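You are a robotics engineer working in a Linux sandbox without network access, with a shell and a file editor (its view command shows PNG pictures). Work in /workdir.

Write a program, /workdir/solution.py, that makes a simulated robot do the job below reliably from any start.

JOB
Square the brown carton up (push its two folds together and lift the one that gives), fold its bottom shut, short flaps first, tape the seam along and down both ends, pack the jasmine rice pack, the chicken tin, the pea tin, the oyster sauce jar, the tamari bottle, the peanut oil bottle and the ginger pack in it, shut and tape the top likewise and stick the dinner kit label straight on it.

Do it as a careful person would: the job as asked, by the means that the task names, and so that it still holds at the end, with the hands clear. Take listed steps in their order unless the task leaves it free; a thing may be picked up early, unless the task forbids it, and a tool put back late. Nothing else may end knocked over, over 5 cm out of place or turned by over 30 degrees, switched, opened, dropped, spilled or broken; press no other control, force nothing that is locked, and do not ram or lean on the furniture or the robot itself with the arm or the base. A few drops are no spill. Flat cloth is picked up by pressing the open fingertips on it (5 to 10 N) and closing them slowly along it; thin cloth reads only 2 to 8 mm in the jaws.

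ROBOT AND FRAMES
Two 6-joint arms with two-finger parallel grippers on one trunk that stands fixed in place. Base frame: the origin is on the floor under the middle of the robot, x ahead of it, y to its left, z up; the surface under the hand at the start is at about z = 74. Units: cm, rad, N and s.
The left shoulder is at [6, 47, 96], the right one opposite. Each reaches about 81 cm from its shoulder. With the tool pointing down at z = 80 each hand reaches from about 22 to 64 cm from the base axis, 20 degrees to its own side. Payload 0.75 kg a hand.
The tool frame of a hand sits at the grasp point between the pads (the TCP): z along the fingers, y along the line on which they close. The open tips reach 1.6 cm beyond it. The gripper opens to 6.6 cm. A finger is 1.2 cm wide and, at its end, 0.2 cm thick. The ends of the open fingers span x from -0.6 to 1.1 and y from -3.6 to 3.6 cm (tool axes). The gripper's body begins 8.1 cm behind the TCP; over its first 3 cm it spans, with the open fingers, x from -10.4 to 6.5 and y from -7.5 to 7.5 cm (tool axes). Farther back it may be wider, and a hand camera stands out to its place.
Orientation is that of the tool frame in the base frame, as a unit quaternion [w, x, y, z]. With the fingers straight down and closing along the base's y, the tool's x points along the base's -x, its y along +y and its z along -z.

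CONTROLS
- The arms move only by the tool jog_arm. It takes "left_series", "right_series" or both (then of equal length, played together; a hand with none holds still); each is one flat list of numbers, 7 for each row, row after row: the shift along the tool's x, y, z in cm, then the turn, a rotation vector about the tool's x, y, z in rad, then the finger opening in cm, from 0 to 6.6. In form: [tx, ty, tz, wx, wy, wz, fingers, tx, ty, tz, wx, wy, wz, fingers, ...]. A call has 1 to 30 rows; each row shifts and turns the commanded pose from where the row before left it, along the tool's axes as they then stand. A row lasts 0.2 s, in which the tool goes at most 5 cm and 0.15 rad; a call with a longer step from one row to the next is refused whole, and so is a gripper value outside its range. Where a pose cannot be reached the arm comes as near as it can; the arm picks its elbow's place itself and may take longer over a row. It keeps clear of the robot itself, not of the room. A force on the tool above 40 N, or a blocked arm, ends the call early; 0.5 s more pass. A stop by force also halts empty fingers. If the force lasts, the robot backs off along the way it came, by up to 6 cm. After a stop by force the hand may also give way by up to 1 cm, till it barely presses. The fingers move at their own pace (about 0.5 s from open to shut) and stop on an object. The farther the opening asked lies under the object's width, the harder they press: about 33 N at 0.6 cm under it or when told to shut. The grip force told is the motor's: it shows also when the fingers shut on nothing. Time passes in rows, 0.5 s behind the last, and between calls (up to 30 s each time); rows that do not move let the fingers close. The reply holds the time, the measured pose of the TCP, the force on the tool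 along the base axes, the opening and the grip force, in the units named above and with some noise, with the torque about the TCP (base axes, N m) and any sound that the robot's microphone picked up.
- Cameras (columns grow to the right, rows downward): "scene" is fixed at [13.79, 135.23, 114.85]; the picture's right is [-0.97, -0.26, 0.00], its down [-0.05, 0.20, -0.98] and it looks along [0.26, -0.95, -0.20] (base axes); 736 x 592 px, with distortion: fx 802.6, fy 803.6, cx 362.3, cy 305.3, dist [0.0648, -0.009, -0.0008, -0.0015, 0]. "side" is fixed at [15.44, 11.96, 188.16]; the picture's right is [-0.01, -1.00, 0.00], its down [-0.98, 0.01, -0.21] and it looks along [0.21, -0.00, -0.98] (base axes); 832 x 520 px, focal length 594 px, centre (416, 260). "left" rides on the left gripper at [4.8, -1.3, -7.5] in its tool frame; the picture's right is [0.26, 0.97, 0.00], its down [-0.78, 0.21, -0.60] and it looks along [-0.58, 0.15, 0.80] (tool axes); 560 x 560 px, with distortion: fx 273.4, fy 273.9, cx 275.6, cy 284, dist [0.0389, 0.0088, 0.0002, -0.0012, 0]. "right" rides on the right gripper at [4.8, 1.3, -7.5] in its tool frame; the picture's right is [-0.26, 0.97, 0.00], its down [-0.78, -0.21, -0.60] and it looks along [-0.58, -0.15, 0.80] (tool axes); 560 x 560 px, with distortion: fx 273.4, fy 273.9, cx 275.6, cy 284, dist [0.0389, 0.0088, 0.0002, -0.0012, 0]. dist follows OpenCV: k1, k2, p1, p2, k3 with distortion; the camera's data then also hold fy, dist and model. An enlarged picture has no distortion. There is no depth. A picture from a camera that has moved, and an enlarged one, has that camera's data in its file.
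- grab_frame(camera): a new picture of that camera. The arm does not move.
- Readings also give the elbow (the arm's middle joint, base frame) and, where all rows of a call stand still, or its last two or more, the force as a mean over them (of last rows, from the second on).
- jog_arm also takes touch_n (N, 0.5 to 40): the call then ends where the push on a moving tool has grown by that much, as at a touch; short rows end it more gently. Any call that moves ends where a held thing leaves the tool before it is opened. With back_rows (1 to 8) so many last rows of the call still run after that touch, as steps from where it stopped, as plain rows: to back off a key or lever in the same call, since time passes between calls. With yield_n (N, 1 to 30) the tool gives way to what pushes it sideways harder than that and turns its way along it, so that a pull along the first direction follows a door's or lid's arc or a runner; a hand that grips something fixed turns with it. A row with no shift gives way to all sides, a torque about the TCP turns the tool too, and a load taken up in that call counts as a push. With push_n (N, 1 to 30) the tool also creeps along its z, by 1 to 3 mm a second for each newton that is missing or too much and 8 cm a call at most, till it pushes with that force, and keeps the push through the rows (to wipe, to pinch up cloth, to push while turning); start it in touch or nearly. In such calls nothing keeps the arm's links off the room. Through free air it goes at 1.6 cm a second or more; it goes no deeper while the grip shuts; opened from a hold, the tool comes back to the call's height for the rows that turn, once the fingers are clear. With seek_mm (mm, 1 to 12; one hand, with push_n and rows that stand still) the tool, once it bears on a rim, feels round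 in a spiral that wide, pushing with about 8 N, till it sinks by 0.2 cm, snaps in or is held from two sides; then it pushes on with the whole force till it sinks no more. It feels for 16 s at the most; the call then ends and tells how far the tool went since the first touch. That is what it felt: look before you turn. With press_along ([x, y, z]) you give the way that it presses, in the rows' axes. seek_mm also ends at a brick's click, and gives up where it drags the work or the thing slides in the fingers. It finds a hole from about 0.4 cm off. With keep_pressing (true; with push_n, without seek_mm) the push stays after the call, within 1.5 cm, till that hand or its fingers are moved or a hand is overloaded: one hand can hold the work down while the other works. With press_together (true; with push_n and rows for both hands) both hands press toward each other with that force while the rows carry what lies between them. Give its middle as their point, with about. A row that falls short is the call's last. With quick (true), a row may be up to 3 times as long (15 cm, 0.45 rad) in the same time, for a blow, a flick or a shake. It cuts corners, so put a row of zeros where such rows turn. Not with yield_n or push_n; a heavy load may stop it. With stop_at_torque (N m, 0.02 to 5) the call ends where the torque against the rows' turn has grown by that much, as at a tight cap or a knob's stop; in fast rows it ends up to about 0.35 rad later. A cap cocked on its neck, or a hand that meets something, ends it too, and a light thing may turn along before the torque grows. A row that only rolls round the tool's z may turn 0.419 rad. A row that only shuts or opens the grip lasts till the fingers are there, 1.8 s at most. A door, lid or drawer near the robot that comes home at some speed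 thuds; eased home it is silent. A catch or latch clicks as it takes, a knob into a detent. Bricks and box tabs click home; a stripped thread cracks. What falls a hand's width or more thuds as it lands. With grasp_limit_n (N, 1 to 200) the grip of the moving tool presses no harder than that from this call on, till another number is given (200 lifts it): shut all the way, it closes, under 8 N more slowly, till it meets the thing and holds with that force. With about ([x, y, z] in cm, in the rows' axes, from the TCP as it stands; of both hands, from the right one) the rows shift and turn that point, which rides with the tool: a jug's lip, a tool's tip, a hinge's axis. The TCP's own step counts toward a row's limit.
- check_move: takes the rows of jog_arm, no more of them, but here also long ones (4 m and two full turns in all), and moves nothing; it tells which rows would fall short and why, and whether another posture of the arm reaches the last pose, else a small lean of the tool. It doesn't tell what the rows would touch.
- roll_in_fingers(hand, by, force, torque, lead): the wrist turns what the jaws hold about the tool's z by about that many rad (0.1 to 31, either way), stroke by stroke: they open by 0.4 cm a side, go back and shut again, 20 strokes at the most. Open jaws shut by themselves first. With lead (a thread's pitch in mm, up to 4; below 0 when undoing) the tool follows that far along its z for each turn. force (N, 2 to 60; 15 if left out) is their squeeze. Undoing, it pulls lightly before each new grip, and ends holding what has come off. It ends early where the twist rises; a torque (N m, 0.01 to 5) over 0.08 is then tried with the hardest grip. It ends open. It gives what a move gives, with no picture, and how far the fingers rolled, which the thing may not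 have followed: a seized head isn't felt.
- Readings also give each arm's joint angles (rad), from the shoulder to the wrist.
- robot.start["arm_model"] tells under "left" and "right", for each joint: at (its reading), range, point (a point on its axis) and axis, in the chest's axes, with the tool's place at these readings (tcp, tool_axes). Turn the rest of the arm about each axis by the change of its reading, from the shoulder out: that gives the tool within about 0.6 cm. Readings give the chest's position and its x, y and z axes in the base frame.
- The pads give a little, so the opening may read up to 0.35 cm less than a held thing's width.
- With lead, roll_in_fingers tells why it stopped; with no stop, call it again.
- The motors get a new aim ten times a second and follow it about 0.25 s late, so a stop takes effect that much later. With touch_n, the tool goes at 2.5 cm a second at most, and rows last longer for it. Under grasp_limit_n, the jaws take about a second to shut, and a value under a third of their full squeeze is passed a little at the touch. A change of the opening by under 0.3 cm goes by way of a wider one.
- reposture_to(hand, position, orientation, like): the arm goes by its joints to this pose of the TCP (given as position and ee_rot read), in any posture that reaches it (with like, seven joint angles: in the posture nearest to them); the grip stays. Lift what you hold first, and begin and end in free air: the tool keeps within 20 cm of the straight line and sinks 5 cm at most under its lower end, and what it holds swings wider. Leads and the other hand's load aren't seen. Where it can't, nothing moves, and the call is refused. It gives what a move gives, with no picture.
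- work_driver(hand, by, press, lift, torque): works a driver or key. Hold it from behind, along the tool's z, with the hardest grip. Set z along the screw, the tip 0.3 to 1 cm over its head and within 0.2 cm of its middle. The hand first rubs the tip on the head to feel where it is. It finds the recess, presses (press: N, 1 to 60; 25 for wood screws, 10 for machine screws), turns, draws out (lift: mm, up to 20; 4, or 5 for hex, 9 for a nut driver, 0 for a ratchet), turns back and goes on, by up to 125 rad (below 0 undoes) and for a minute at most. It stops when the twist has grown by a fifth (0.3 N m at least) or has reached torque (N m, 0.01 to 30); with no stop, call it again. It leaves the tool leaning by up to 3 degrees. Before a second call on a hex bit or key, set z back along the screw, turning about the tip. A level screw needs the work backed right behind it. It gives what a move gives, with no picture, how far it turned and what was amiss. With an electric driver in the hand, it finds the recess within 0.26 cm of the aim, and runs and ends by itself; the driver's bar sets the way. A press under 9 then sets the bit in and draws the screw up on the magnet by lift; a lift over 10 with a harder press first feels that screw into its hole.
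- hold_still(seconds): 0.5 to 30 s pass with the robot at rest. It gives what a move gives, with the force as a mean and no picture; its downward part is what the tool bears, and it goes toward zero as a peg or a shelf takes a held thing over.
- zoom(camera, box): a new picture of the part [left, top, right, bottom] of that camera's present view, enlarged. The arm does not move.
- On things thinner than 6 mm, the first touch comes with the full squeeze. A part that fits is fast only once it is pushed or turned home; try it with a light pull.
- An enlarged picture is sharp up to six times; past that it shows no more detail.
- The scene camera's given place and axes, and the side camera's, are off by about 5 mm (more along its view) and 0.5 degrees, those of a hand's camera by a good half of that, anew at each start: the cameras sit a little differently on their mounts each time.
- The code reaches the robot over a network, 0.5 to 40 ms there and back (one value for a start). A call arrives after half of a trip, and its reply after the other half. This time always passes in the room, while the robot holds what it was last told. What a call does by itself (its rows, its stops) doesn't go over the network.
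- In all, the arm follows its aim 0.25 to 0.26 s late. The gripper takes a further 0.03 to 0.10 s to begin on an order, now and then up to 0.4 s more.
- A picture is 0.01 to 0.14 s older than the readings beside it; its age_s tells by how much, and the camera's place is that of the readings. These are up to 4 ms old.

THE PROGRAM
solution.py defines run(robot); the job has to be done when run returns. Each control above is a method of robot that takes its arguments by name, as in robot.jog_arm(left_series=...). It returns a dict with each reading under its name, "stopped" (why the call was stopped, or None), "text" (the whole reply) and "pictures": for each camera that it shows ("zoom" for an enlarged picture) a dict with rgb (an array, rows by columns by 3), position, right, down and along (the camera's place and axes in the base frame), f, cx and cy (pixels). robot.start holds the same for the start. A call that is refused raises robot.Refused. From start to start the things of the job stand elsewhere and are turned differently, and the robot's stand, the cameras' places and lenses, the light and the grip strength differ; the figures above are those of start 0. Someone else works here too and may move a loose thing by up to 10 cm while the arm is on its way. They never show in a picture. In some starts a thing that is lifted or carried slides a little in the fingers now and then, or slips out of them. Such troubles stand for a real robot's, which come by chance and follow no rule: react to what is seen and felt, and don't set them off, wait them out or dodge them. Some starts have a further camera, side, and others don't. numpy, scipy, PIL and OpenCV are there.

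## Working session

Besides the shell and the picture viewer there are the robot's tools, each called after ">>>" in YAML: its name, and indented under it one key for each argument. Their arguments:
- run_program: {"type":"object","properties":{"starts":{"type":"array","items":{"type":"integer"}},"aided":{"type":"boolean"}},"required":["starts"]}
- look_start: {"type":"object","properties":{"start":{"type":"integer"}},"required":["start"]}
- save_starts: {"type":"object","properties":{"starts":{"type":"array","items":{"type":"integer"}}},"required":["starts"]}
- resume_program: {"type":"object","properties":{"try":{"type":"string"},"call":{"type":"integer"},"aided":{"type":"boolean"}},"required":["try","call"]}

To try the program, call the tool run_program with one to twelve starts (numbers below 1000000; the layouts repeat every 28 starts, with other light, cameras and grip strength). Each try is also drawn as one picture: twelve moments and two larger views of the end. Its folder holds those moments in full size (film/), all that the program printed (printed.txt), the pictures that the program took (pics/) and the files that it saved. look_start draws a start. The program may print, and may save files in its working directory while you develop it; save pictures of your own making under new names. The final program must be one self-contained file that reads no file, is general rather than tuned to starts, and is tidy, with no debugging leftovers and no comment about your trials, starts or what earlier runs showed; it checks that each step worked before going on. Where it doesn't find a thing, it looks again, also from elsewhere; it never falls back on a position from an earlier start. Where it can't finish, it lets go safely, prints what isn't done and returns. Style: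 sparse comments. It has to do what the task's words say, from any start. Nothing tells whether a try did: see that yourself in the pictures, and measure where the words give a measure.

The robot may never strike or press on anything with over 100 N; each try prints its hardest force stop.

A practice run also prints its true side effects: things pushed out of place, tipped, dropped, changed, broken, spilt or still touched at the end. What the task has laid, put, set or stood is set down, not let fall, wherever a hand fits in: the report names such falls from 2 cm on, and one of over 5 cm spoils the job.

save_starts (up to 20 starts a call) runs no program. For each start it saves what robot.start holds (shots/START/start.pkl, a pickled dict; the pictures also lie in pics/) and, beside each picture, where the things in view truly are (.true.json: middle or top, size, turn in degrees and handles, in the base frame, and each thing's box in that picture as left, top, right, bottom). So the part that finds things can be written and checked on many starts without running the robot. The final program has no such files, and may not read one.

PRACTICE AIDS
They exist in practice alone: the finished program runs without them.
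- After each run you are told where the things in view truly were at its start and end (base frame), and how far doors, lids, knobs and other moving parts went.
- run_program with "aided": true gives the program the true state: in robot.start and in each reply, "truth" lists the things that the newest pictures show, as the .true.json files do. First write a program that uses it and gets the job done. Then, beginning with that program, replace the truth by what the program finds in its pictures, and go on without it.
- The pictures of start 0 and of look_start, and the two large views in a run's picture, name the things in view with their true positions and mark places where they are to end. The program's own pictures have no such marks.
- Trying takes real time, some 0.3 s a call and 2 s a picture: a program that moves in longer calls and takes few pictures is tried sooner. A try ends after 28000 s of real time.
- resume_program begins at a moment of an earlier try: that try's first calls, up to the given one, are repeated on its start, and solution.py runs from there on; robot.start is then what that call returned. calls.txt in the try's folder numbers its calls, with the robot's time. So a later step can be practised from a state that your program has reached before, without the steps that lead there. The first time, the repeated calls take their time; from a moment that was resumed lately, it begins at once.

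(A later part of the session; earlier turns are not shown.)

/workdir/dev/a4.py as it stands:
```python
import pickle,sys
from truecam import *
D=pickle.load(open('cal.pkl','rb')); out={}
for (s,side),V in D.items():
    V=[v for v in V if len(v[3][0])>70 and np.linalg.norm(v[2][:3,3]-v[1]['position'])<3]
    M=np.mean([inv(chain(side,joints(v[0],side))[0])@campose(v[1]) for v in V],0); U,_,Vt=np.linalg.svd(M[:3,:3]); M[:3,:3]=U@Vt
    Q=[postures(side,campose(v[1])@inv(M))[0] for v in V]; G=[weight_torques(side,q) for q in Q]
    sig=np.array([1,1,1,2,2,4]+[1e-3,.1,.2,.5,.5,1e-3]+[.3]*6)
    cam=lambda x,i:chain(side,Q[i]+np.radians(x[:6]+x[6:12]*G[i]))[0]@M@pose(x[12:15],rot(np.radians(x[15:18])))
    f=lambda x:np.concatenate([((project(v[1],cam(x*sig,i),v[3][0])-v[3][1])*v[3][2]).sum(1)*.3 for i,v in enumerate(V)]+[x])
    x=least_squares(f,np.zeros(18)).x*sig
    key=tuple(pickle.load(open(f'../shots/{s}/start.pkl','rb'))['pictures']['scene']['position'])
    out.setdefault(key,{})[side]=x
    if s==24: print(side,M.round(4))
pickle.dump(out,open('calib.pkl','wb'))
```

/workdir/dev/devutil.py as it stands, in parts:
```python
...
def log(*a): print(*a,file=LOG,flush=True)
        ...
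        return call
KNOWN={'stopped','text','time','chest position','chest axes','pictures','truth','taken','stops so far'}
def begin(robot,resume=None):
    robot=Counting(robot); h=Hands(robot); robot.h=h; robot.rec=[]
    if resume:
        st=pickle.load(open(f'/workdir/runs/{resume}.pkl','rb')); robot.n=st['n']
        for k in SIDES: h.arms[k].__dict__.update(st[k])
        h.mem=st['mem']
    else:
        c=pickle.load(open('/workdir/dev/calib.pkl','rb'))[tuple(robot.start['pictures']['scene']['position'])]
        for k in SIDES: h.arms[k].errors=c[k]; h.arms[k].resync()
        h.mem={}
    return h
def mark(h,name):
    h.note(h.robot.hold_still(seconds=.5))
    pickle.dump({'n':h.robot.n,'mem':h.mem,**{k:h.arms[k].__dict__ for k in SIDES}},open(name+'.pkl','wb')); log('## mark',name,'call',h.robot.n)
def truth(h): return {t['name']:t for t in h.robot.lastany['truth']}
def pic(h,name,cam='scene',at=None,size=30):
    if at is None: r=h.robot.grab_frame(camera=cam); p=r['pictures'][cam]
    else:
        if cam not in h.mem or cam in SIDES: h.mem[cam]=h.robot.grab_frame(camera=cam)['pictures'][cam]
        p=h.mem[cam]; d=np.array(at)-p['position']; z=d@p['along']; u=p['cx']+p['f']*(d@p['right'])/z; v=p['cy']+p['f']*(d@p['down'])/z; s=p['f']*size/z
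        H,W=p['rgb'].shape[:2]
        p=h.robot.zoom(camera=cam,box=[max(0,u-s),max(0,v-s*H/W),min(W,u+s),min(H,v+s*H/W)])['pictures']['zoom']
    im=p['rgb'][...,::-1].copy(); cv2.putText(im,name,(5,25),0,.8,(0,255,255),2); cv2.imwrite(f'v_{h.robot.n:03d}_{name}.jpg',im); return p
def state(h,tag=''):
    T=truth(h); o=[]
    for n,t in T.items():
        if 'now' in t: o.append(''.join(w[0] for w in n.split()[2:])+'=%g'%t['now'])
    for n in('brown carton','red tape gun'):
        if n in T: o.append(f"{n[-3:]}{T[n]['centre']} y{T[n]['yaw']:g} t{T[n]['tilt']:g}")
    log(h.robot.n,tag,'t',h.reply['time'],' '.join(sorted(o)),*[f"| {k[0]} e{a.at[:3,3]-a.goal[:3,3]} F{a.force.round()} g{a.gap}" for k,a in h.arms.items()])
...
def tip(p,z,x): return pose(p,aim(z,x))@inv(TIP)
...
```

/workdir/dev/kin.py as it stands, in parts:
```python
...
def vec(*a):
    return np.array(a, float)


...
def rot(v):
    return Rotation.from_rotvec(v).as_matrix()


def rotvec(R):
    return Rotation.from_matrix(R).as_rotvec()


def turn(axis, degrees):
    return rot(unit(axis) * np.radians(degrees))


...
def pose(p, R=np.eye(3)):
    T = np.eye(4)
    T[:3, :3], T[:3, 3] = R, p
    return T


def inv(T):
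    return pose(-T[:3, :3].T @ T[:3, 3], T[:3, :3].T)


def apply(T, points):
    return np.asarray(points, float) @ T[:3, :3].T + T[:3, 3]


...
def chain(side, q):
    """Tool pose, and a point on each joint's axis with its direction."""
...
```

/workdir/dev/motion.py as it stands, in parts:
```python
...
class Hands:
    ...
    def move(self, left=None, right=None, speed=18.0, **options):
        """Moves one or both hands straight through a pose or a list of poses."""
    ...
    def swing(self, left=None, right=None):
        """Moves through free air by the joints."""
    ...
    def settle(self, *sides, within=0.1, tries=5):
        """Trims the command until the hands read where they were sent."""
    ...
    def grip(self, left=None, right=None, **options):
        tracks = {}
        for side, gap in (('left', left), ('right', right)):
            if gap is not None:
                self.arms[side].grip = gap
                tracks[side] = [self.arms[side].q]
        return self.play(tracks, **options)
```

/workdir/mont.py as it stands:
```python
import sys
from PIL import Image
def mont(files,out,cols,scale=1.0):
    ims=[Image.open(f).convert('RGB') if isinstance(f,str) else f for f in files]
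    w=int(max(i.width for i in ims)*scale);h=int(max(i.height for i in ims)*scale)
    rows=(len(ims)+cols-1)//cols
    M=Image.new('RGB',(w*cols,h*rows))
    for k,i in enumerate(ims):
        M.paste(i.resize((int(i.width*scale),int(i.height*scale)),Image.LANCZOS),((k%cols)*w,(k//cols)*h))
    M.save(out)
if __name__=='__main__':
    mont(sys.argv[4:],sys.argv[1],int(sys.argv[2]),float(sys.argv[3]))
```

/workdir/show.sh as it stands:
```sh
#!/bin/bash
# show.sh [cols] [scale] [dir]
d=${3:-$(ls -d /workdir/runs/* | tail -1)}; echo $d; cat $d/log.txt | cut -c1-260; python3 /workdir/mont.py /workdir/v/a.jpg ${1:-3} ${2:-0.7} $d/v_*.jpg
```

>>> run_program:
  starts: [26]
  aided: true

```text
start 26: the program ran to its end; ended at 29 s after 17 calls; force stops 0; side effects: none; picture: runs/018_start26/film.png
truly, at the start (base frame, cm): brown carton middle [44.7, 8.0, 74.2], turned -90.0 degrees; jasmine rice pack middle [31.3, 38.6, 78.4], turned 162.0 degrees; brown carton inside top [39.7, 8.0, 82.3], turned -90.0 degrees; chicken tin middle [53.1, 30.5, 77.0], turned 168.0 degrees; pea tin middle [63.1, 13.4, 77.7], turned 106.0 degrees; oyster sauce jar middle [35.6, 47.8, 77.3], turned -118.0 degrees; tamari bottle middle [61.1, 44.0, 78.5], turned 158.0 degrees; peanut oil bottle middle [52.9, 22.9, 78.0], turned 94.0 degrees; ginger pack middle [38.9, 40.2, 77.0], turned 29.0 degrees; dinner kit label middle [66.7, -31.0, 81.5], turned -90.0 degrees; brown carton back bottom flap middle [35.1, -8.0, 75.1], turned to 0.0 degrees (shut 90.0, open 0.0); brown carton front bottom flap middle [35.1, 8.0, 74.2], turned to 0.0 degrees (shut 90.0, open 0.0); brown carton left bottom flap middle [35.5, 11.0, 74.8], turned to 0.0 degrees (shut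 90.0, open 0.0); brown carton back wall middle [44.7, -8.0, 75.1], turned to 178.0 degrees (shut 90.0, open 0.0); brown carton left wall middle [44.7, 11.0, 74.8], turned to 2.0 degrees (shut 90.0, open 0.0); brown carton back top flap middle [54.3, -8.0, 75.1], turned to 0.0 degrees (shut 90.0, open 0.0)
truly, at the end (base frame, cm): brown carton middle [44.7, 8.0, 74.2], turned -90.0 degrees; jasmine rice pack middle [31.3, 38.6, 78.4], turned 162.0 degrees; brown carton inside top [39.7, 8.0, 82.3], turned -90.0 degrees; chicken tin middle [53.1, 30.5, 77.0], turned 168.0 degrees; pea tin middle [63.1, 13.4, 77.7], turned 106.0 degrees; oyster sauce jar middle [35.6, 47.8, 77.3], turned -118.0 degrees; tamari bottle middle [61.1, 44.0, 78.5], turned 158.0 degrees; peanut oil bottle middle [52.9, 22.9, 78.0], turned 94.0 degrees; ginger pack middle [38.9, 40.2, 77.0], turned 29.0 degrees; dinner kit label middle [66.7, -31.0, 81.5], turned -90.0 degrees; red tape gun middle [46.1, -33.6, 76.9], turned 10.0 degrees; brown carton right bottom flap middle [35.5, -11.0, 74.5], turned to -0.0 degrees (shut 90.0, open 0.0); brown carton back bottom flap middle [35.1, -8.0, 75.1], turned to 0.0 degrees (shut 90.0, open 0.0); brown carton right wall middle [44.7, -11.0, 74.5], turned to 2.0 degrees (shut 90.0, open 0.0); brown carton back wall middle [44.7, -8.0, 75.1], turned to 178.0 degrees (shut 90.0, open 0.0); brown carton right top flap middle [53.9, -11.0, 74.5], turned to -0.0 degrees (shut 90.0, open 0.0)
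truly, parts that move: brown carton back bottom flap turns from 90 (shut) to 0 (open) degrees: 0 at the start, 0 to 0 on the way, 0 at the end; brown carton front bottom flap turns from 90 (shut) to 0 (open) degrees: 0 at the start, 0 to 0 on the way, 0 at the end; brown carton left bottom flap turns from 90 (shut) to 0 (open) degrees: 0 at the start, 0 to 0 on the way, 0 at the end; brown carton back wall turns from 90 (shut) to 0 (open) degrees: 178 at the start, 178 to 178 on the way, 178 at the end; brown carton left wall turns from 90 (shut) to 0 (open) degrees: 2 at the start, 2 to 2 on the way, 2 at the end; brown carton back top flap turns from 90 (shut) to 0 (open) degrees: 0 at the start, 0 to 0 on the way, 0 at the end; brown carton right wall turns from 90 (shut) to 0 (open) degrees: 2 at the start, 2 to 2 on the way, 2 at the end; brown carton right top flap turns from 90 (shut) to 0 (open) degrees: -0 at the start, -0 to -0 on the way, -0 at the end
```

```bash
cd /workdir; ./show.sh 3 1.1
```

```text
/workdir/runs/018_start26
f the right hand cannot reach [ 61. -22.  86.]
17  t 29.1 bbf=0 bw=178 gun[46.1, -33.6, 76.9] y10 t0 rbf=-0 rtf=-0 rw=2 ton[44.7, 8.0, 74.2] y-90 t0 | l e[ 0.   0.  -0.1] F[ 2. -2.  2.] g6.6 | r e[ 0.3 -0.2 -0.3] F[ 6.  5. -5.] g6.56
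{'name': 'red tape gun', 'centre': [46.1, -33.6, 76.9], 'size': [30.7, 12.5, 5.8], 'yaw': 10.0, 'tilt': 0, 'foot_top_z': [74.0, 79.8], 'handles': [[37.2, -36.9, 76.9]]}
```

View /workdir/v/a.jpg

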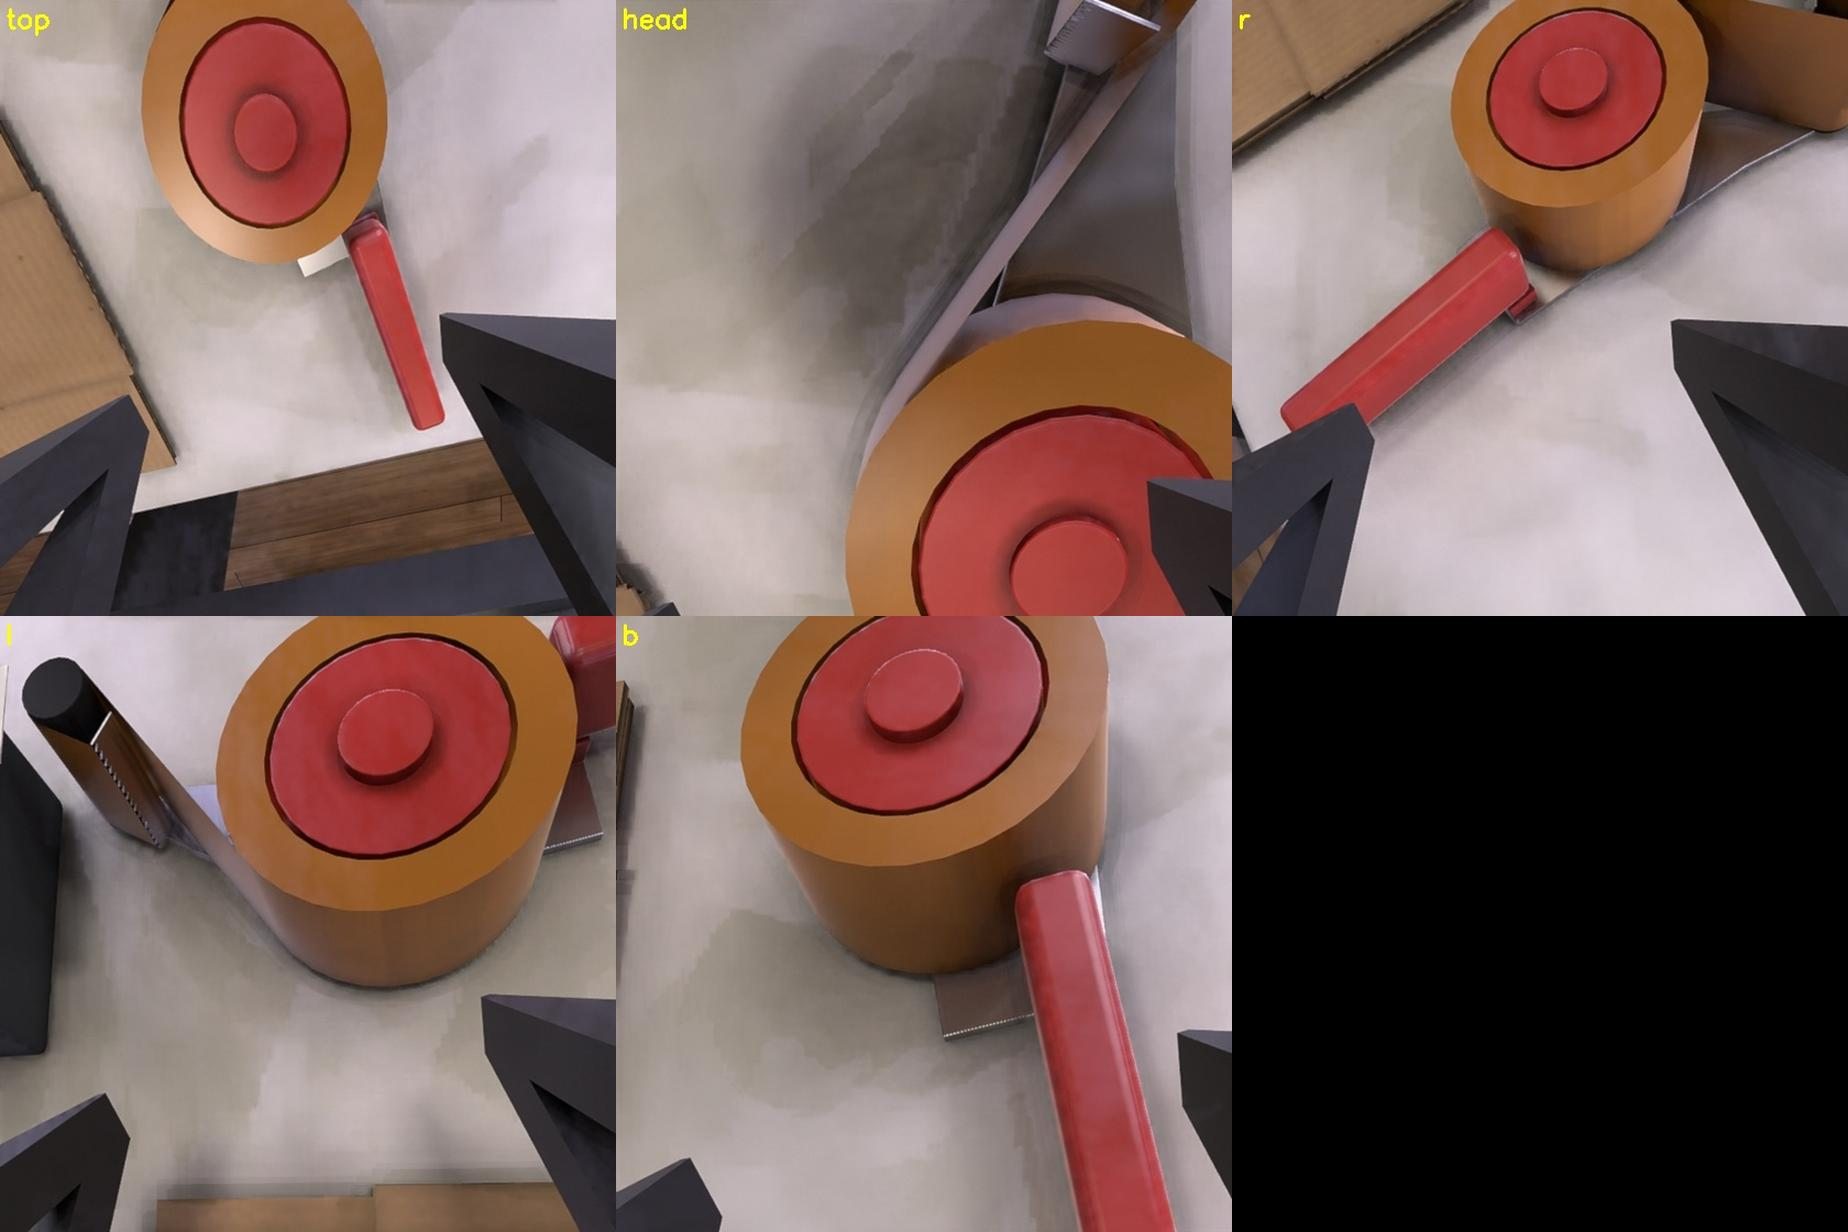

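```bash
cd /workdir; cat dev/truecam.py; ls runs/018_start26/pics | head -30; cat runs/018_start26/pics/001_right.json
```

```text
from kin import *
import cv2
from scipy.optimize import least_squares
def campose(p):
    R=np.column_stack([p['right'],p['down'],p['along']]); U,_,V=np.linalg.svd(R)
    return pose(p['position'],U@V)
def project(p,C,P):
    c=apply(inv(C),P); x=c[...,0]/c[...,2]; y=c[...,1]/c[...,2]
    k1,k2,p1,p2,k3=p.get('dist',np.zeros(5)); r=x*x+y*y; g=1+k1*r+k2*r*r
    return np.stack([p['cx']+p['f']*(x*g+2*p1*x*y+p2*(r+2*x*x)),p['cy']+p.get('fy',p['f'])*(y*g+p1*(r+2*y*y)+2*p2*x*y)],-1)
def model(t):
    n=t['name']
    if 'size' not in t or 'centre' not in t or t.get('tilt',0)>1: return None
    s=np.array(t['size'])/2
    if n in('jasmine rice pack','ginger pack','dinner kit label'):
        P=np.array([[a,b,c] for a in(-1,1) for b in(-1,1) for c in(-1,1)])*s
    elif n in('chicken tin','pea tin'):
        a=np.linspace(0,6.283,24); P=np.array([[np.cos(u),np.sin(u),c] for u in a for c in(-1,1)])*s
    else: return None
    return P@rot_z(np.radians(t['yaw'])).T+t['centre']
000_left.json
000_left.png
000_right.json
000_right.png
000_scene.json
000_scene.png
000_side.json
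000_side.png
003_right.json
003_right.png
004_zoom.json
004_zoom.png
006_right.json
006_right.png
007_zoom.json
007_zoom.png
011_right.json
011_right.png
012_zoom.json
012_zoom.png
016_right.json
016_right.png
017_zoom.json
017_zoom.png
020_right.json
020_right.png
021_zoom.json
021_zoom.pngcat: runs/018_start26/pics/001_right.json: No such file or directory
```

```bash
cd /workdir/dev; cat > g1.py <<'E'
from truecam import *
import json,pickle
d='../runs/018_start26/'; out=pickle.load(open(d+'gun.pk','rb'))
print(json.load(open(d+'pics/003_right.json')))
import re; print([l for l in open('a4.py') if '12:' in l][:3])
E
python3 g1.py; grep -n "12" a3.py | head
```

```text
{'position': [50.19, -33.42, 104.55], 'right': [-0.2467, -0.969, -0.0041], 'down': [-0.7531, 0.1891, 0.6301], 'along': [-0.6099, 0.1586, -0.7765], 'f': 273.4, 'cx': 275.6, 'cy': 284.0, 'fy': 273.9, 'dist': [0.0389, 0.0088, 0.0002, -0.0012, 0], 'model': 'radial', 'age_s': 0.018}
['    cam=lambda x,i:chain(side,Q[i]+np.radians(x[:6]+x[6:12]*G[i]))[0]@M@pose(x[12:15],rot(np.radians(x[15:18])))\n']
16:    for name,sig in [('off',[3]*6+[1e-4]*6+[.3]*3+[.3]*3+[1e-4]*12),('sag',[3]*6+[1]*6+[.3]*6+[1e-4]*12),('play',[3]*6+[1]*6+[.3]*6+[1]*6+[1e-4]*6),('base',[3]*6+[1]*6+[.3]*6+[1]*6+[.5]*6)]:
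19:            T=chain(side,Q[i]+np.radians(x[:6]+x[6:12]*G[i]+x[18:24]*np.tanh(G[i]/.03)))[0]@M@pose(x[12:15],rot(np.radians(x[15:18])))
26:        print(s,side,name,len(V),'px %.2f'%R.fun[:-30].std(),'tcp',e.std(0),*(['off',x[:6],'sag',x[6:12],'mount',x[12:18],'play',x[18:24]] if name=='play' else []))
```

```bash
cd /workdir/dev; cat > camera.py <<'E'
from motion import *
import cv2


def camera_pose(data):
    U, _, V = np.linalg.svd(np.column_stack([data['right'], data['down'], data['along']]))
    return pose(data['position'], U @ V)


def nudge(six):
    return pose(six[:3], rot(np.radians(six[3:6])))


class Picture:
    def __init__(self, data, place=None):
        self.rgb = np.ascontiguousarray(data['rgb'])
        self.place = camera_pose(data) if place is None else place
        self.focal = vec(data['f'], data.get('fy') or data['f'])
        self.centre = vec(data['cx'], data['cy'])
        self.dist = np.array(data['dist'] if data.get('dist') is not None else np.zeros(5), float)
        self.size = vec(*self.rgb.shape[1::-1])

    def project(self, points, place=None):
        c = apply(inv(self.place if place is None else place), points)
        depth = np.maximum(c[..., 2], 1e-3)
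        x, y = np.clip(c[..., 0] / depth, -9, 9), np.clip(c[..., 1] / depth, -9, 9)
        k1, k2, p1, p2, _ = self.dist
        r = np.minimum(x * x + y * y, 2.5)
        gain = 1 + k1 * r + k2 * r * r
        bent = [x * gain + 2 * p1 * x * y + p2 * (r + 2 * x * x), y * gain + p1 * (r + 2 * y * y) + 2 * p2 * x * y]
        return np.stack(bent, -1) * self.focal + self.centre

    def rays(self, pixels):
        K = np.array([[self.focal[0], 0, self.centre[0]], [0, self.focal[1], self.centre[1]], [0, 0, 1]])
        flat = cv2.undistortPoints(np.array(pixels, float).reshape(-1, 1, 2), K, self.dist)[:, 0]
        return np.column_stack([flat, np.ones(len(flat))]) @ self.place[:3, :3].T

    def on_level(self, pixels, z):
        rays, eye = self.rays(pixels), self.place[:3, 3]
        return eye + rays * ((z - eye[2]) / rays[:, 2:])

    def sample(self, points, image=None):
        """Colours at a grid of points in space."""
        uv = self.project(points).astype(np.float32)
        return cv2.remap(self.rgb if image is None else image, uv, None, cv2.INTER_LINEAR)
E
cat > g1.py <<'E'
from camera import *
import json,pickle
d='../runs/018_start26/'; out=pickle.load(open(d+'gun.pk','rb'))
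st=pickle.load(open('../shots/26/start.pkl','rb')); e=pickle.load(open('calib.pkl','rb'))[tuple(st['pictures']['scene']['position'])]['right']
ims=[]
G=pose([46.1,-33.6,74],turn(Z,10))
for n,f,z in(('head','006',5.4),('l','016',5.4),('top','003',4.5),('r','011',0.2)):
    j=json.load(open(d+f'pics/{f}_right.json')); j['rgb']=cv2.imread(d+f'pics/{f}_right.png')
    _,q,at=out[n]; M=inv(chain('right',q)[0])@camera_pose(j); P=Picture(j,at@M@nudge(e[12:]))
    s=26; xs=np.arange(-17,18,1/s); ys=np.arange(8,-8,-1/s); g=np.stack(np.broadcast_arrays(xs[None],ys[:,None],z),-1)
    im=P.sample(apply(G,g))
    for x in range(-16,18,2):
        for y in range(-6,8,2): cv2.circle(im,(int((x+17)*s),int((8-y)*s)),1,(255,255,0),-1)
        cv2.putText(im,str(x),(int((x+17)*s)-8,12),0,.4,(0,0,0))
    for y in range(-6,8,2): cv2.putText(im,str(y),(0,int((8-y)*s)+4),0,.4,(0,0,0))
    ims.append(im)
cv2.imwrite('../v/a.jpg',np.vstack([np.hstack(ims[:2]),np.hstack(ims[2:])]))
E
python3 g1.py
```

```text
(no output)
```

View /workdir/v/a.jpg

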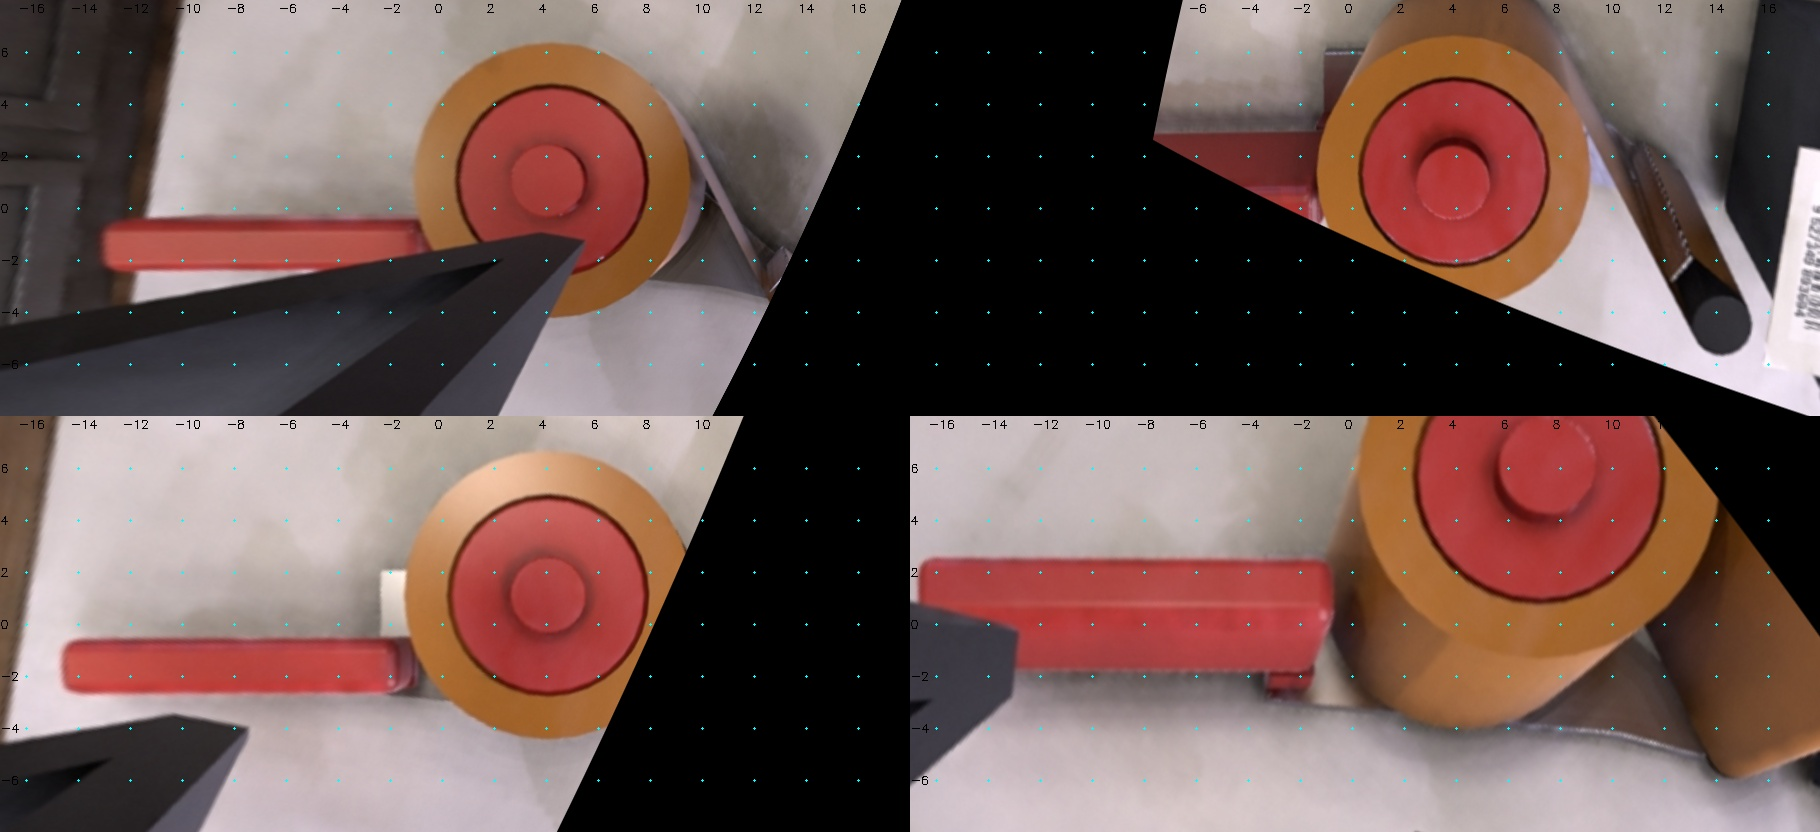

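```bash
cd /workdir
cat >> dev/devutil.py <<'E'
def gunstate(h,GT):
    """where the gun's centre and handle point are in the frame where the hand thinks the gun is"""
    t=truth(h).get('red tape gun')
    if t: G=inv(h.right.at@inv(GT)); c=apply(G,t['centre']); k=apply(G,t['handles'][0]); d=c-k
    if t: log('     gun c',c,'yaw %.0f pitch %.0f'%(np.degrees(np.arctan2(d[1],d[0]))-10.3,np.degrees(np.arcsin(d[2]/9.5))),'tq',h.reply['right_wrist_torque'],'roterr',np.degrees(rotvec((inv(h.right.goal)@h.right.at)[:3,:3])))
E
cat > solution.py <<'E'
import sys; sys.path.insert(0,'/workdir/dev')
from devutil import *
def run(robot):
    h=begin(robot); G=pose([46.1,-33.6,76.9],turn(Z,10))
    GT=pose([-5,-1.7,0.5],aim(-Z,-X))
    h.right.grip=4.5; h.left.grip=3
    L=lambda z:tip([40,12,74+z],-Z,-X)
    h.swing(L(8),pose([0,0,10])@G@GT); h.move(L(0.),G@GT,speed=8); h.settle('right',within=.2); state(h)
    h.grip(right=0); state(h); pic(h,'grip','right'); gunstate(h,GT); mark(h,'grip')
    h.move(right=pose([0,0,5])@G@GT,speed=5); state(h); gunstate(h,GT)
    h.move(right=pose([0,0,25])@G@GT,speed=10); state(h); gunstate(h,GT); pic(h,'lift','right')
    def P(y,z,a):
        R=np.column_stack([-Z,-Y,-X])@turn(Z,a); return pose([48,y,75.2+1.25+z],R)@pose([-14.1,5,0])@GT
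    h.swing(right=P(-14,8,20)); state(h); gunstate(h,GT); pic(h,'down','right'); mark(h,'down')
    h.move(right=P(-14,0,20),speed=5); state(h); gunstate(h,GT)
    h.move(right=P(-14,-.7,20),speed=3); state(h); gunstate(h,GT); pic(h,'press','right')
    for y in (-11,-7,-3):
        h.move(right=P(y,-.7,20),speed=3); state(h); gunstate(h,GT)
    pic(h,'pull','right'); pic(h,'pull','side',[48,-8,76],15); mark(h,'pulled')
E
```

```text
(no output)
```

>>> run_program:
  starts: [26]
  aided: true

```text
start 26: the program ran to its end; ended at 30 s after 23 calls; force stops 0; side effects: kit carton left is still touched; kit carton left bottom is still touched; kit gun is still touched; picture: runs/019_start26/film.png
truly, at the start (base frame, cm): brown carton middle [44.7, 8.0, 74.2], turned -90.0 degrees; jasmine rice pack middle [31.3, 38.6, 78.4], turned 162.0 degrees; brown carton inside top [39.7, 8.0, 82.3], turned -90.0 degrees; chicken tin middle [53.1, 30.5, 77.0], turned 168.0 degrees; pea tin middle [63.1, 13.4, 77.7], turned 106.0 degrees; oyster sauce jar middle [35.6, 47.8, 77.3], turned -118.0 degrees; tamari bottle middle [61.1, 44.0, 78.5], turned 158.0 degrees; peanut oil bottle middle [52.9, 22.9, 78.0], turned 94.0 degrees; ginger pack middle [38.9, 40.2, 77.0], turned 29.0 degrees; dinner kit label middle [66.7, -31.0, 81.5], turned -90.0 degrees; brown carton back bottom flap middle [35.1, -8.0, 75.1], turned to 0.0 degrees (shut 90.0, open 0.0); brown carton front bottom flap middle [35.1, 8.0, 74.2], turned to 0.0 degrees (shut 90.0, open 0.0); brown carton left bottom flap middle [35.5, 11.0, 74.8], turned to 0.0 degrees (shut 90.0, open 0.0); brown carton back wall middle [44.7, -8.0, 75.1], turned to 178.0 degrees (shut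 90.0, open 0.0); brown carton left wall middle [44.7, 11.0, 74.8], turned to 2.0 degrees (shut 90.0, open 0.0); brown carton back top flap middle [54.3, -8.0, 75.1], turned to 0.0 degrees (shut 90.0, open 0.0)
truly, at the end (base frame, cm): brown carton middle [45.0, 7.6, 74.2], turned -90.0 degrees; jasmine rice pack middle [31.3, 38.6, 78.4], turned 162.0 degrees; brown carton inside top [40.0, 7.7, 82.3], turned -90.0 degrees; chicken tin middle [53.1, 30.5, 77.0], turned 168.0 degrees; pea tin middle [63.1, 13.4, 77.7], turned 106.0 degrees; oyster sauce jar middle [35.6, 47.8, 77.3], turned -118.0 degrees; tamari bottle middle [61.1, 44.0, 78.5], turned 158.0 degrees; peanut oil bottle middle [52.9, 22.9, 78.0], turned 94.0 degrees; ginger pack middle [38.9, 40.2, 77.0], turned 29.0 degrees; dinner kit label middle [66.7, -31.0, 81.5], turned -90.0 degrees; brown carton left bottom flap middle [35.8, 10.7, 74.8], turned to 0.0 degrees (shut 90.0, open 0.0); brown carton left wall middle [45.0, 10.6, 74.8], turned to 2.0 degrees (shut 90.0, open 0.0); brown carton front bottom flap middle [35.4, 7.7, 74.2], turned to 0.1 degrees (shut 90.0, open 0.0); red tape gun middle [51.9, -2.9, 91.4], turned -20.0 degrees; brown carton left top flap middle [54.3, 10.6, 74.8], turned to 0.0 degrees (shut 90.0, open 0.0); brown carton front top flap middle [54.6, 7.6, 74.2], turned to -0.0 degrees (shut 90.0, open 0.0)
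truly, parts that move: brown carton back bottom flap turns from 90 (shut) to 0 (open) degrees: 0 at the start, 0 to 0 on the way, 0 at the end; brown carton front bottom flap turns from 90 (shut) to 0 (open) degrees: 0 at the start, 0 to 0.1 on the way, 0.1 at the end; brown carton left bottom flap turns from 90 (shut) to 0 (open) degrees: 0 at the start, 0 to 0 on the way, 0 at the end; brown carton back wall turns from 90 (shut) to 0 (open) degrees: 178 at the start, 178 to 178 on the way, 178 at the end; brown carton left wall turns from 90 (shut) to 0 (open) degrees: 2 at the start, 2 to 2 on the way, 2 at the end; brown carton back top flap turns from 90 (shut) to 0 (open) degrees: 0 at the start, 0 to 0 on the way, 0 at the end; brown carton left top flap turns from 90 (shut) to 0 (open) degrees: 0 at the start, 0 to 0 on the way, 0 at the end; brown carton front top flap turns from 90 (shut) to 0 (open) degrees: 0 at the start, 0 to 0 on the way, -0 at the end
```

```bash
cd /workdir; ./show.sh 3 0.8
```

```text
/workdir/runs/019_start26
4  t 6.3 fbf=0.1 ftf=-0 gun[46.1, -33.6, 76.9] y10 t0 lbf=0 ltf=0 lw=2 ton[44.9, 7.8, 74.2] y-90 t0 | l e[-0.3 -0.2  0.9] F[-2.  4. 17.] g2.91 | r e[-0.1 -0.1 -0.1] F[-1. -1.  2.] g4.5
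5  t 7.7 fbf=0.1 ftf=-0 gun[46.1, -33.6, 76.9] y10 t0 lbf=0 ltf=0 lw=2 ton[44.9, 7.7, 74.2] y-90 t0 | l e[-0.2 -0.2  0.9] F[-2.  4. 18.] g2.92 | r e[-0.1 -0.1 -0.1] F[ 0. -2.  8.] g2.17
     gun c [0.1 0.  0.2] yaw 1 pitch 0 tq [0.09, 0.29, 0.05] roterr [ 0.1  0.2 -0. ]
## mark grip call 7
8  t 10.3 fbf=0.1 ftf=-0 gun[45.9, -33.6, 80.1] y10 t13 lbf=0 ltf=0 lw=2 ton[44.9, 7.7, 74.2] y-90 t0 | l e[-0.2 -0.2  0.9] F[-3.  3. 17.] g2.92 | r e[-0.3 -0.1 -0.6] F[ -0.  -0. -10.] g2.17
     gun c [ 0.1  0.  -1. ] yaw 0 pitch -11 tq [-0.04, 0.01, 0.0] roterr [ 0.2  1.4 -0. ]
9  t 12.8 fbf=0.1 ftf=-0 gun[44.7, -33.9, 97.0] y9 t45 lbf=0 ltf=0 lw=2 ton[45.0, 7.7, 74.2] y-90 t0 | l e[-0.2 -0.2  0.9] F[-3.  3. 16.] g2.95 | r e[-0.   0.  -0.7] F[ 0. -0. -9.] g2.17
     gun c [-1.3 -0.1 -4.1] yaw 3 pitch -43 tq [-0.11, 0.08, 0.03] roterr [ 0.2  1.5 -0.1]
11  t 18.8 fbf=0.1 ftf=-0 gun[51.7, -13.5, 99.4] y-20 t130 lbf=0 ltf=0 lw=2 ton[45.0, 7.7, 74.2] y-90 t0 | l e[-0.2 -0.2  0.9] F[-2.  4. 17.] g2.96 | r e[-0.2  0.1 -1.2] F[-2. -1. -1.] g2.17
     gun c [-1.3  0.2 -3.9] yaw 4 pitch -44 tq [0.23, 0.21, -0.21] roterr [ 0.4 -1.3  0.2]
## mark down call 13
14  t 22.1 fbf=0.1 ftf=-0 gun[51.6, -13.6, 91.6] y-20 t130 lbf=0 ltf=0 lw=2 ton[45.0, 7.7, 74.2] y-90 t0 | l e[-0.2 -0.3  0.9] F[-2.  2. 16.] g2.96 | r e[-0.3 -0.  -1.1] F[-2. -2. -0.] g2.17
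     gun c [-1.4  0.2 -3.9] yaw 5 pitch -43 tq [0.18, 0.51, 0.07] roterr [ 0.4 -1.  -0.3]
15  t 23.1 fbf=0.1 ftf=-0 gun[51.7, -13.6, 91.1] y-20 t130 lbf=0 ltf=0 lw=2 ton[45.0, 7.7, 74.2] y-90 t0 | l e[-0.2 -0.3  0.9] F[-2.  2. 16.] g2.96 | r e[-0.3 -0.  -0.9] F[ 1.  2. -0.] g2.17
     gun c [-1.4  0.2 -4. ] yaw 4 pitch -44 tq [0.21, 0.53, 0.08] roterr [ 0.5 -0.8 -0.2]
17  t 24.8 fbf=0.1 ftf=-0 gun[51.9, -10.8, 91.1] y-20 t130 lbf=0 ltf=0 lw=2 ton[45.0, 7.7, 74.2] y-90 t0 | l e[-0.2 -0.3  0.9] F[-3.  2. 16.] g2.96 | r e[-0.  -0.2 -0.8] F[ -4. -11.  -0.] g2.17
     gun c [-1.3  0.1 -4. ] yaw 4 pitch -43 tq [0.19, 0.32, 0.2] roterr [-0.2 -0.8  0.1]
18  t 26.7 fbf=0.1 ftf=-0 gun[51.8, -6.9, 91.1] y-20 t131 lbf=0 ltf=0 lw=2 ton[45.0, 7.6, 74.2] y-90 t0 | l e[-0.2 -0.3  0.9] F[-3.  3. 16.] g2.96 | r e[-0.2 -0.2 -1. ] F[ -5. -11.  -0.] g2.17
     gun c [-1.4  0.3 -4.1] yaw 5 pitch -43 tq [0.16, 0.16, 0.0] roterr [ 0.  -0.8  0.1]
19  t 28.7 fbf=0.1 ftf=-0 gun[51.9, -2.9, 91.4] y-20 t130 lbf=0 ltf=0 lw=2 ton[45.0, 7.6, 74.2] y-90 t0 | l e[-0.1 -0.3  1. ] F[-2.  3. 16.] g2.95 | r e[-0.1 -0.2 -0.7] F[ -7. -14.  -0.] g2.17
     gun c [-1.5  0.3 -4. ] yaw 4 pitch -43 tq [0.13, 0.07, -0.12] roterr [ 0. -1. -0.]
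## mark pulled call 23
```

View /workdir/v/a.jpg

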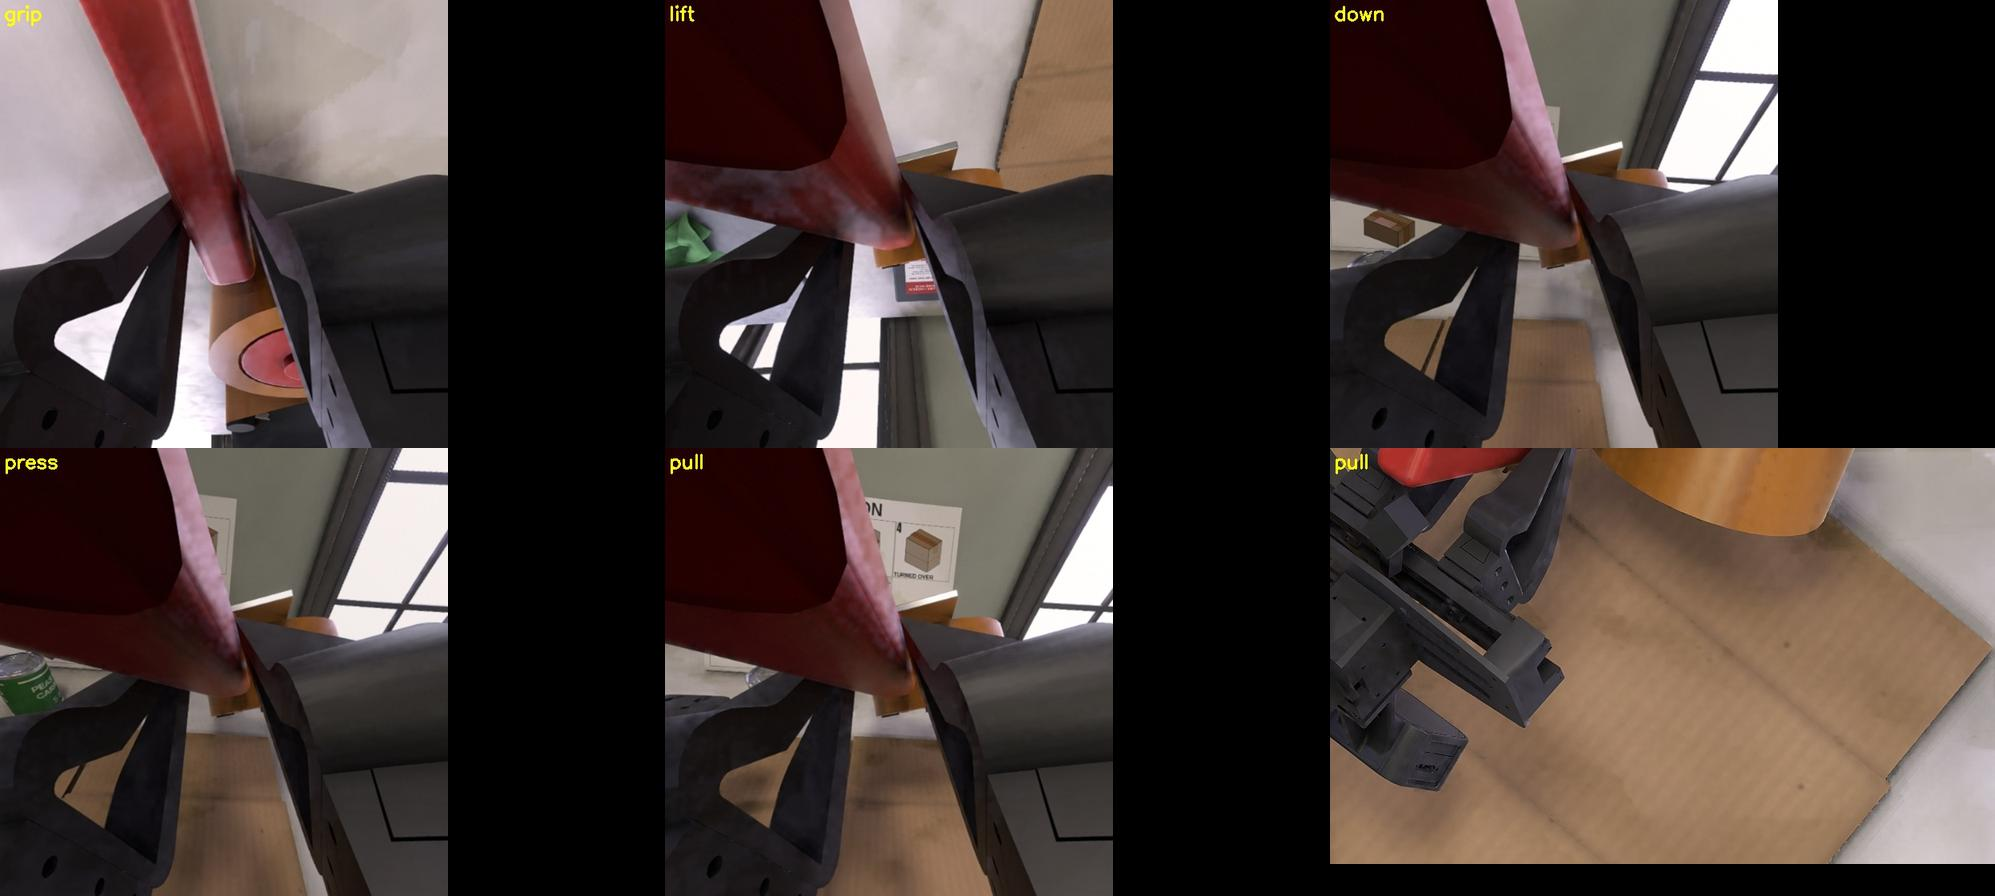

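```bash
cd /workdir; cat > solution.py <<'E'
import sys; sys.path.insert(0,'/workdir/dev')
from devutil import *
def run(robot):
    h=begin(robot,'019_start26/down')
    GT=inv(pose([-1.35,.2,-3.95],turn(Y,43.5)))@pose([-5,-1.7,0.5],aim(-Z,-X))
    def P(y,z,a):
        R=np.column_stack([-Z,-Y,-X])@turn(Z,a); return pose([48,y,75.2+1.25+z],R)@pose([-14.1,5,0])@GT
    h.move(right=P(-14,4,20)); h.settle('right',within=.25); state(h); gunstate(h,GT); mark(h,'above')
    for z in (0,-.5,-1):
        h.move(right=P(-14,z,20),speed=4); state(h); gunstate(h,GT)
    pic(h,'press','scene',[48,-14,78],8)
    for y in (-12,-9,-5):
        h.move(right=P(y,-1,20),speed=3); state(h); gunstate(h,GT)
    pic(h,'pull','scene',[48,-10,78],10);pic(h,'pull','left'); pic(h,'pull','side',[48,-8,76],15); mark(h,'pulled')
    for y,z,a in ((-4,1,20),(-3,2,0),(-2,2,-20),(-1,2,-35),(0,2,-50)):
        h.move(right=P(y,z,a),speed=4); state(h); gunstate(h,GT); pic(h,f'a{a}','left')
    pic(h,'end','side',[48,-8,76],15)
E
```

```text
(no output)
```

>>> resume_program:
  try: "019_start26"
  call: 13
  aided: true

```text
start 26: the program ran to its end; ended at 44 s after 31 calls; force stops 0; side effects: kit carton left is still touched; kit carton left bottom is still touched; kit gun is still touched; picture: runs/020_start26/film.png
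truly, at the start (base frame, cm): brown carton middle [44.7, 8.0, 74.2], turned -90.0 degrees; jasmine rice pack middle [31.3, 38.6, 78.4], turned 162.0 degrees; brown carton inside top [39.7, 8.0, 82.3], turned -90.0 degrees; chicken tin middle [53.1, 30.5, 77.0], turned 168.0 degrees; pea tin middle [63.1, 13.4, 77.7], turned 106.0 degrees; oyster sauce jar middle [35.6, 47.8, 77.3], turned -118.0 degrees; tamari bottle middle [61.1, 44.0, 78.5], turned 158.0 degrees; peanut oil bottle middle [52.9, 22.9, 78.0], turned 94.0 degrees; ginger pack middle [38.9, 40.2, 77.0], turned 29.0 degrees; dinner kit label middle [66.7, -31.0, 81.5], turned -90.0 degrees; brown carton back bottom flap middle [35.1, -8.0, 75.1], turned to 0.0 degrees (shut 90.0, open 0.0); brown carton front bottom flap middle [35.1, 8.0, 74.2], turned to 0.0 degrees (shut 90.0, open 0.0); brown carton left bottom flap middle [35.5, 11.0, 74.8], turned to 0.0 degrees (shut 90.0, open 0.0); brown carton back wall middle [44.7, -8.0, 75.1], turned to 178.0 degrees (shut 90.0, open 0.0); brown carton left wall middle [44.7, 11.0, 74.8], turned to 2.0 degrees (shut 90.0, open 0.0); brown carton back top flap middle [54.3, -8.0, 75.1], turned to 0.0 degrees (shut 90.0, open 0.0)
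truly, at the end (base frame, cm): brown carton middle [45.0, 7.6, 74.2], turned -90.0 degrees; jasmine rice pack middle [31.3, 38.6, 78.4], turned 162.0 degrees; brown carton inside top [40.1, 7.6, 82.3], turned -90.0 degrees; chicken tin middle [53.1, 30.5, 77.0], turned 168.0 degrees; pea tin middle [63.1, 13.4, 77.7], turned 106.0 degrees; oyster sauce jar middle [35.6, 47.8, 77.3], turned -118.0 degrees; tamari bottle middle [61.1, 44.0, 78.5], turned 158.0 degrees; peanut oil bottle middle [52.9, 22.9, 78.0], turned 94.0 degrees; ginger pack middle [38.9, 40.2, 77.0], turned 29.0 degrees; dinner kit label middle [66.7, -31.0, 81.5], turned -90.0 degrees; brown carton left bottom flap middle [35.8, 10.6, 74.8], turned to 0.0 degrees (shut 90.0, open 0.0); brown carton left wall middle [45.0, 10.6, 74.8], turned to 2.0 degrees (shut 90.0, open 0.0); brown carton front bottom flap middle [35.4, 7.6, 74.2], turned to 0.1 degrees (shut 90.0, open 0.0); red tape gun middle [47.4, -13.7, 83.8], turned 90.0 degrees; brown carton left top flap middle [54.3, 10.6, 74.8], turned to 0.0 degrees (shut 90.0, open 0.0); brown carton front top flap middle [54.7, 7.6, 74.2], turned to 0.1 degrees (shut 90.0, open 0.0)
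truly, parts that move: brown carton back bottom flap turns from 90 (shut) to 0 (open) degrees: 0 at the start, 0 to 0 on the way, 0 at the end; brown carton front bottom flap turns from 90 (shut) to 0 (open) degrees: 0 at the start, 0 to 0.1 on the way, 0.1 at the end; brown carton left bottom flap turns from 90 (shut) to 0 (open) degrees: 0 at the start, 0 to 0 on the way, 0 at the end; brown carton back wall turns from 90 (shut) to 0 (open) degrees: 178 at the start, 178 to 178 on the way, 178 at the end; brown carton left wall turns from 90 (shut) to 0 (open) degrees: 2 at the start, 2 to 2 on the way, 2 at the end; brown carton back top flap turns from 90 (shut) to 0 (open) degrees: 0 at the start, 0 to 0 on the way, 0 at the end; brown carton left top flap turns from 90 (shut) to 0 (open) degrees: 0 at the start, 0 to 0 on the way, 0 at the end; brown carton front top flap turns from 90 (shut) to 0 (open) degrees: 0 at the start, 0 to 0.1 on the way, 0.1 at the end
```

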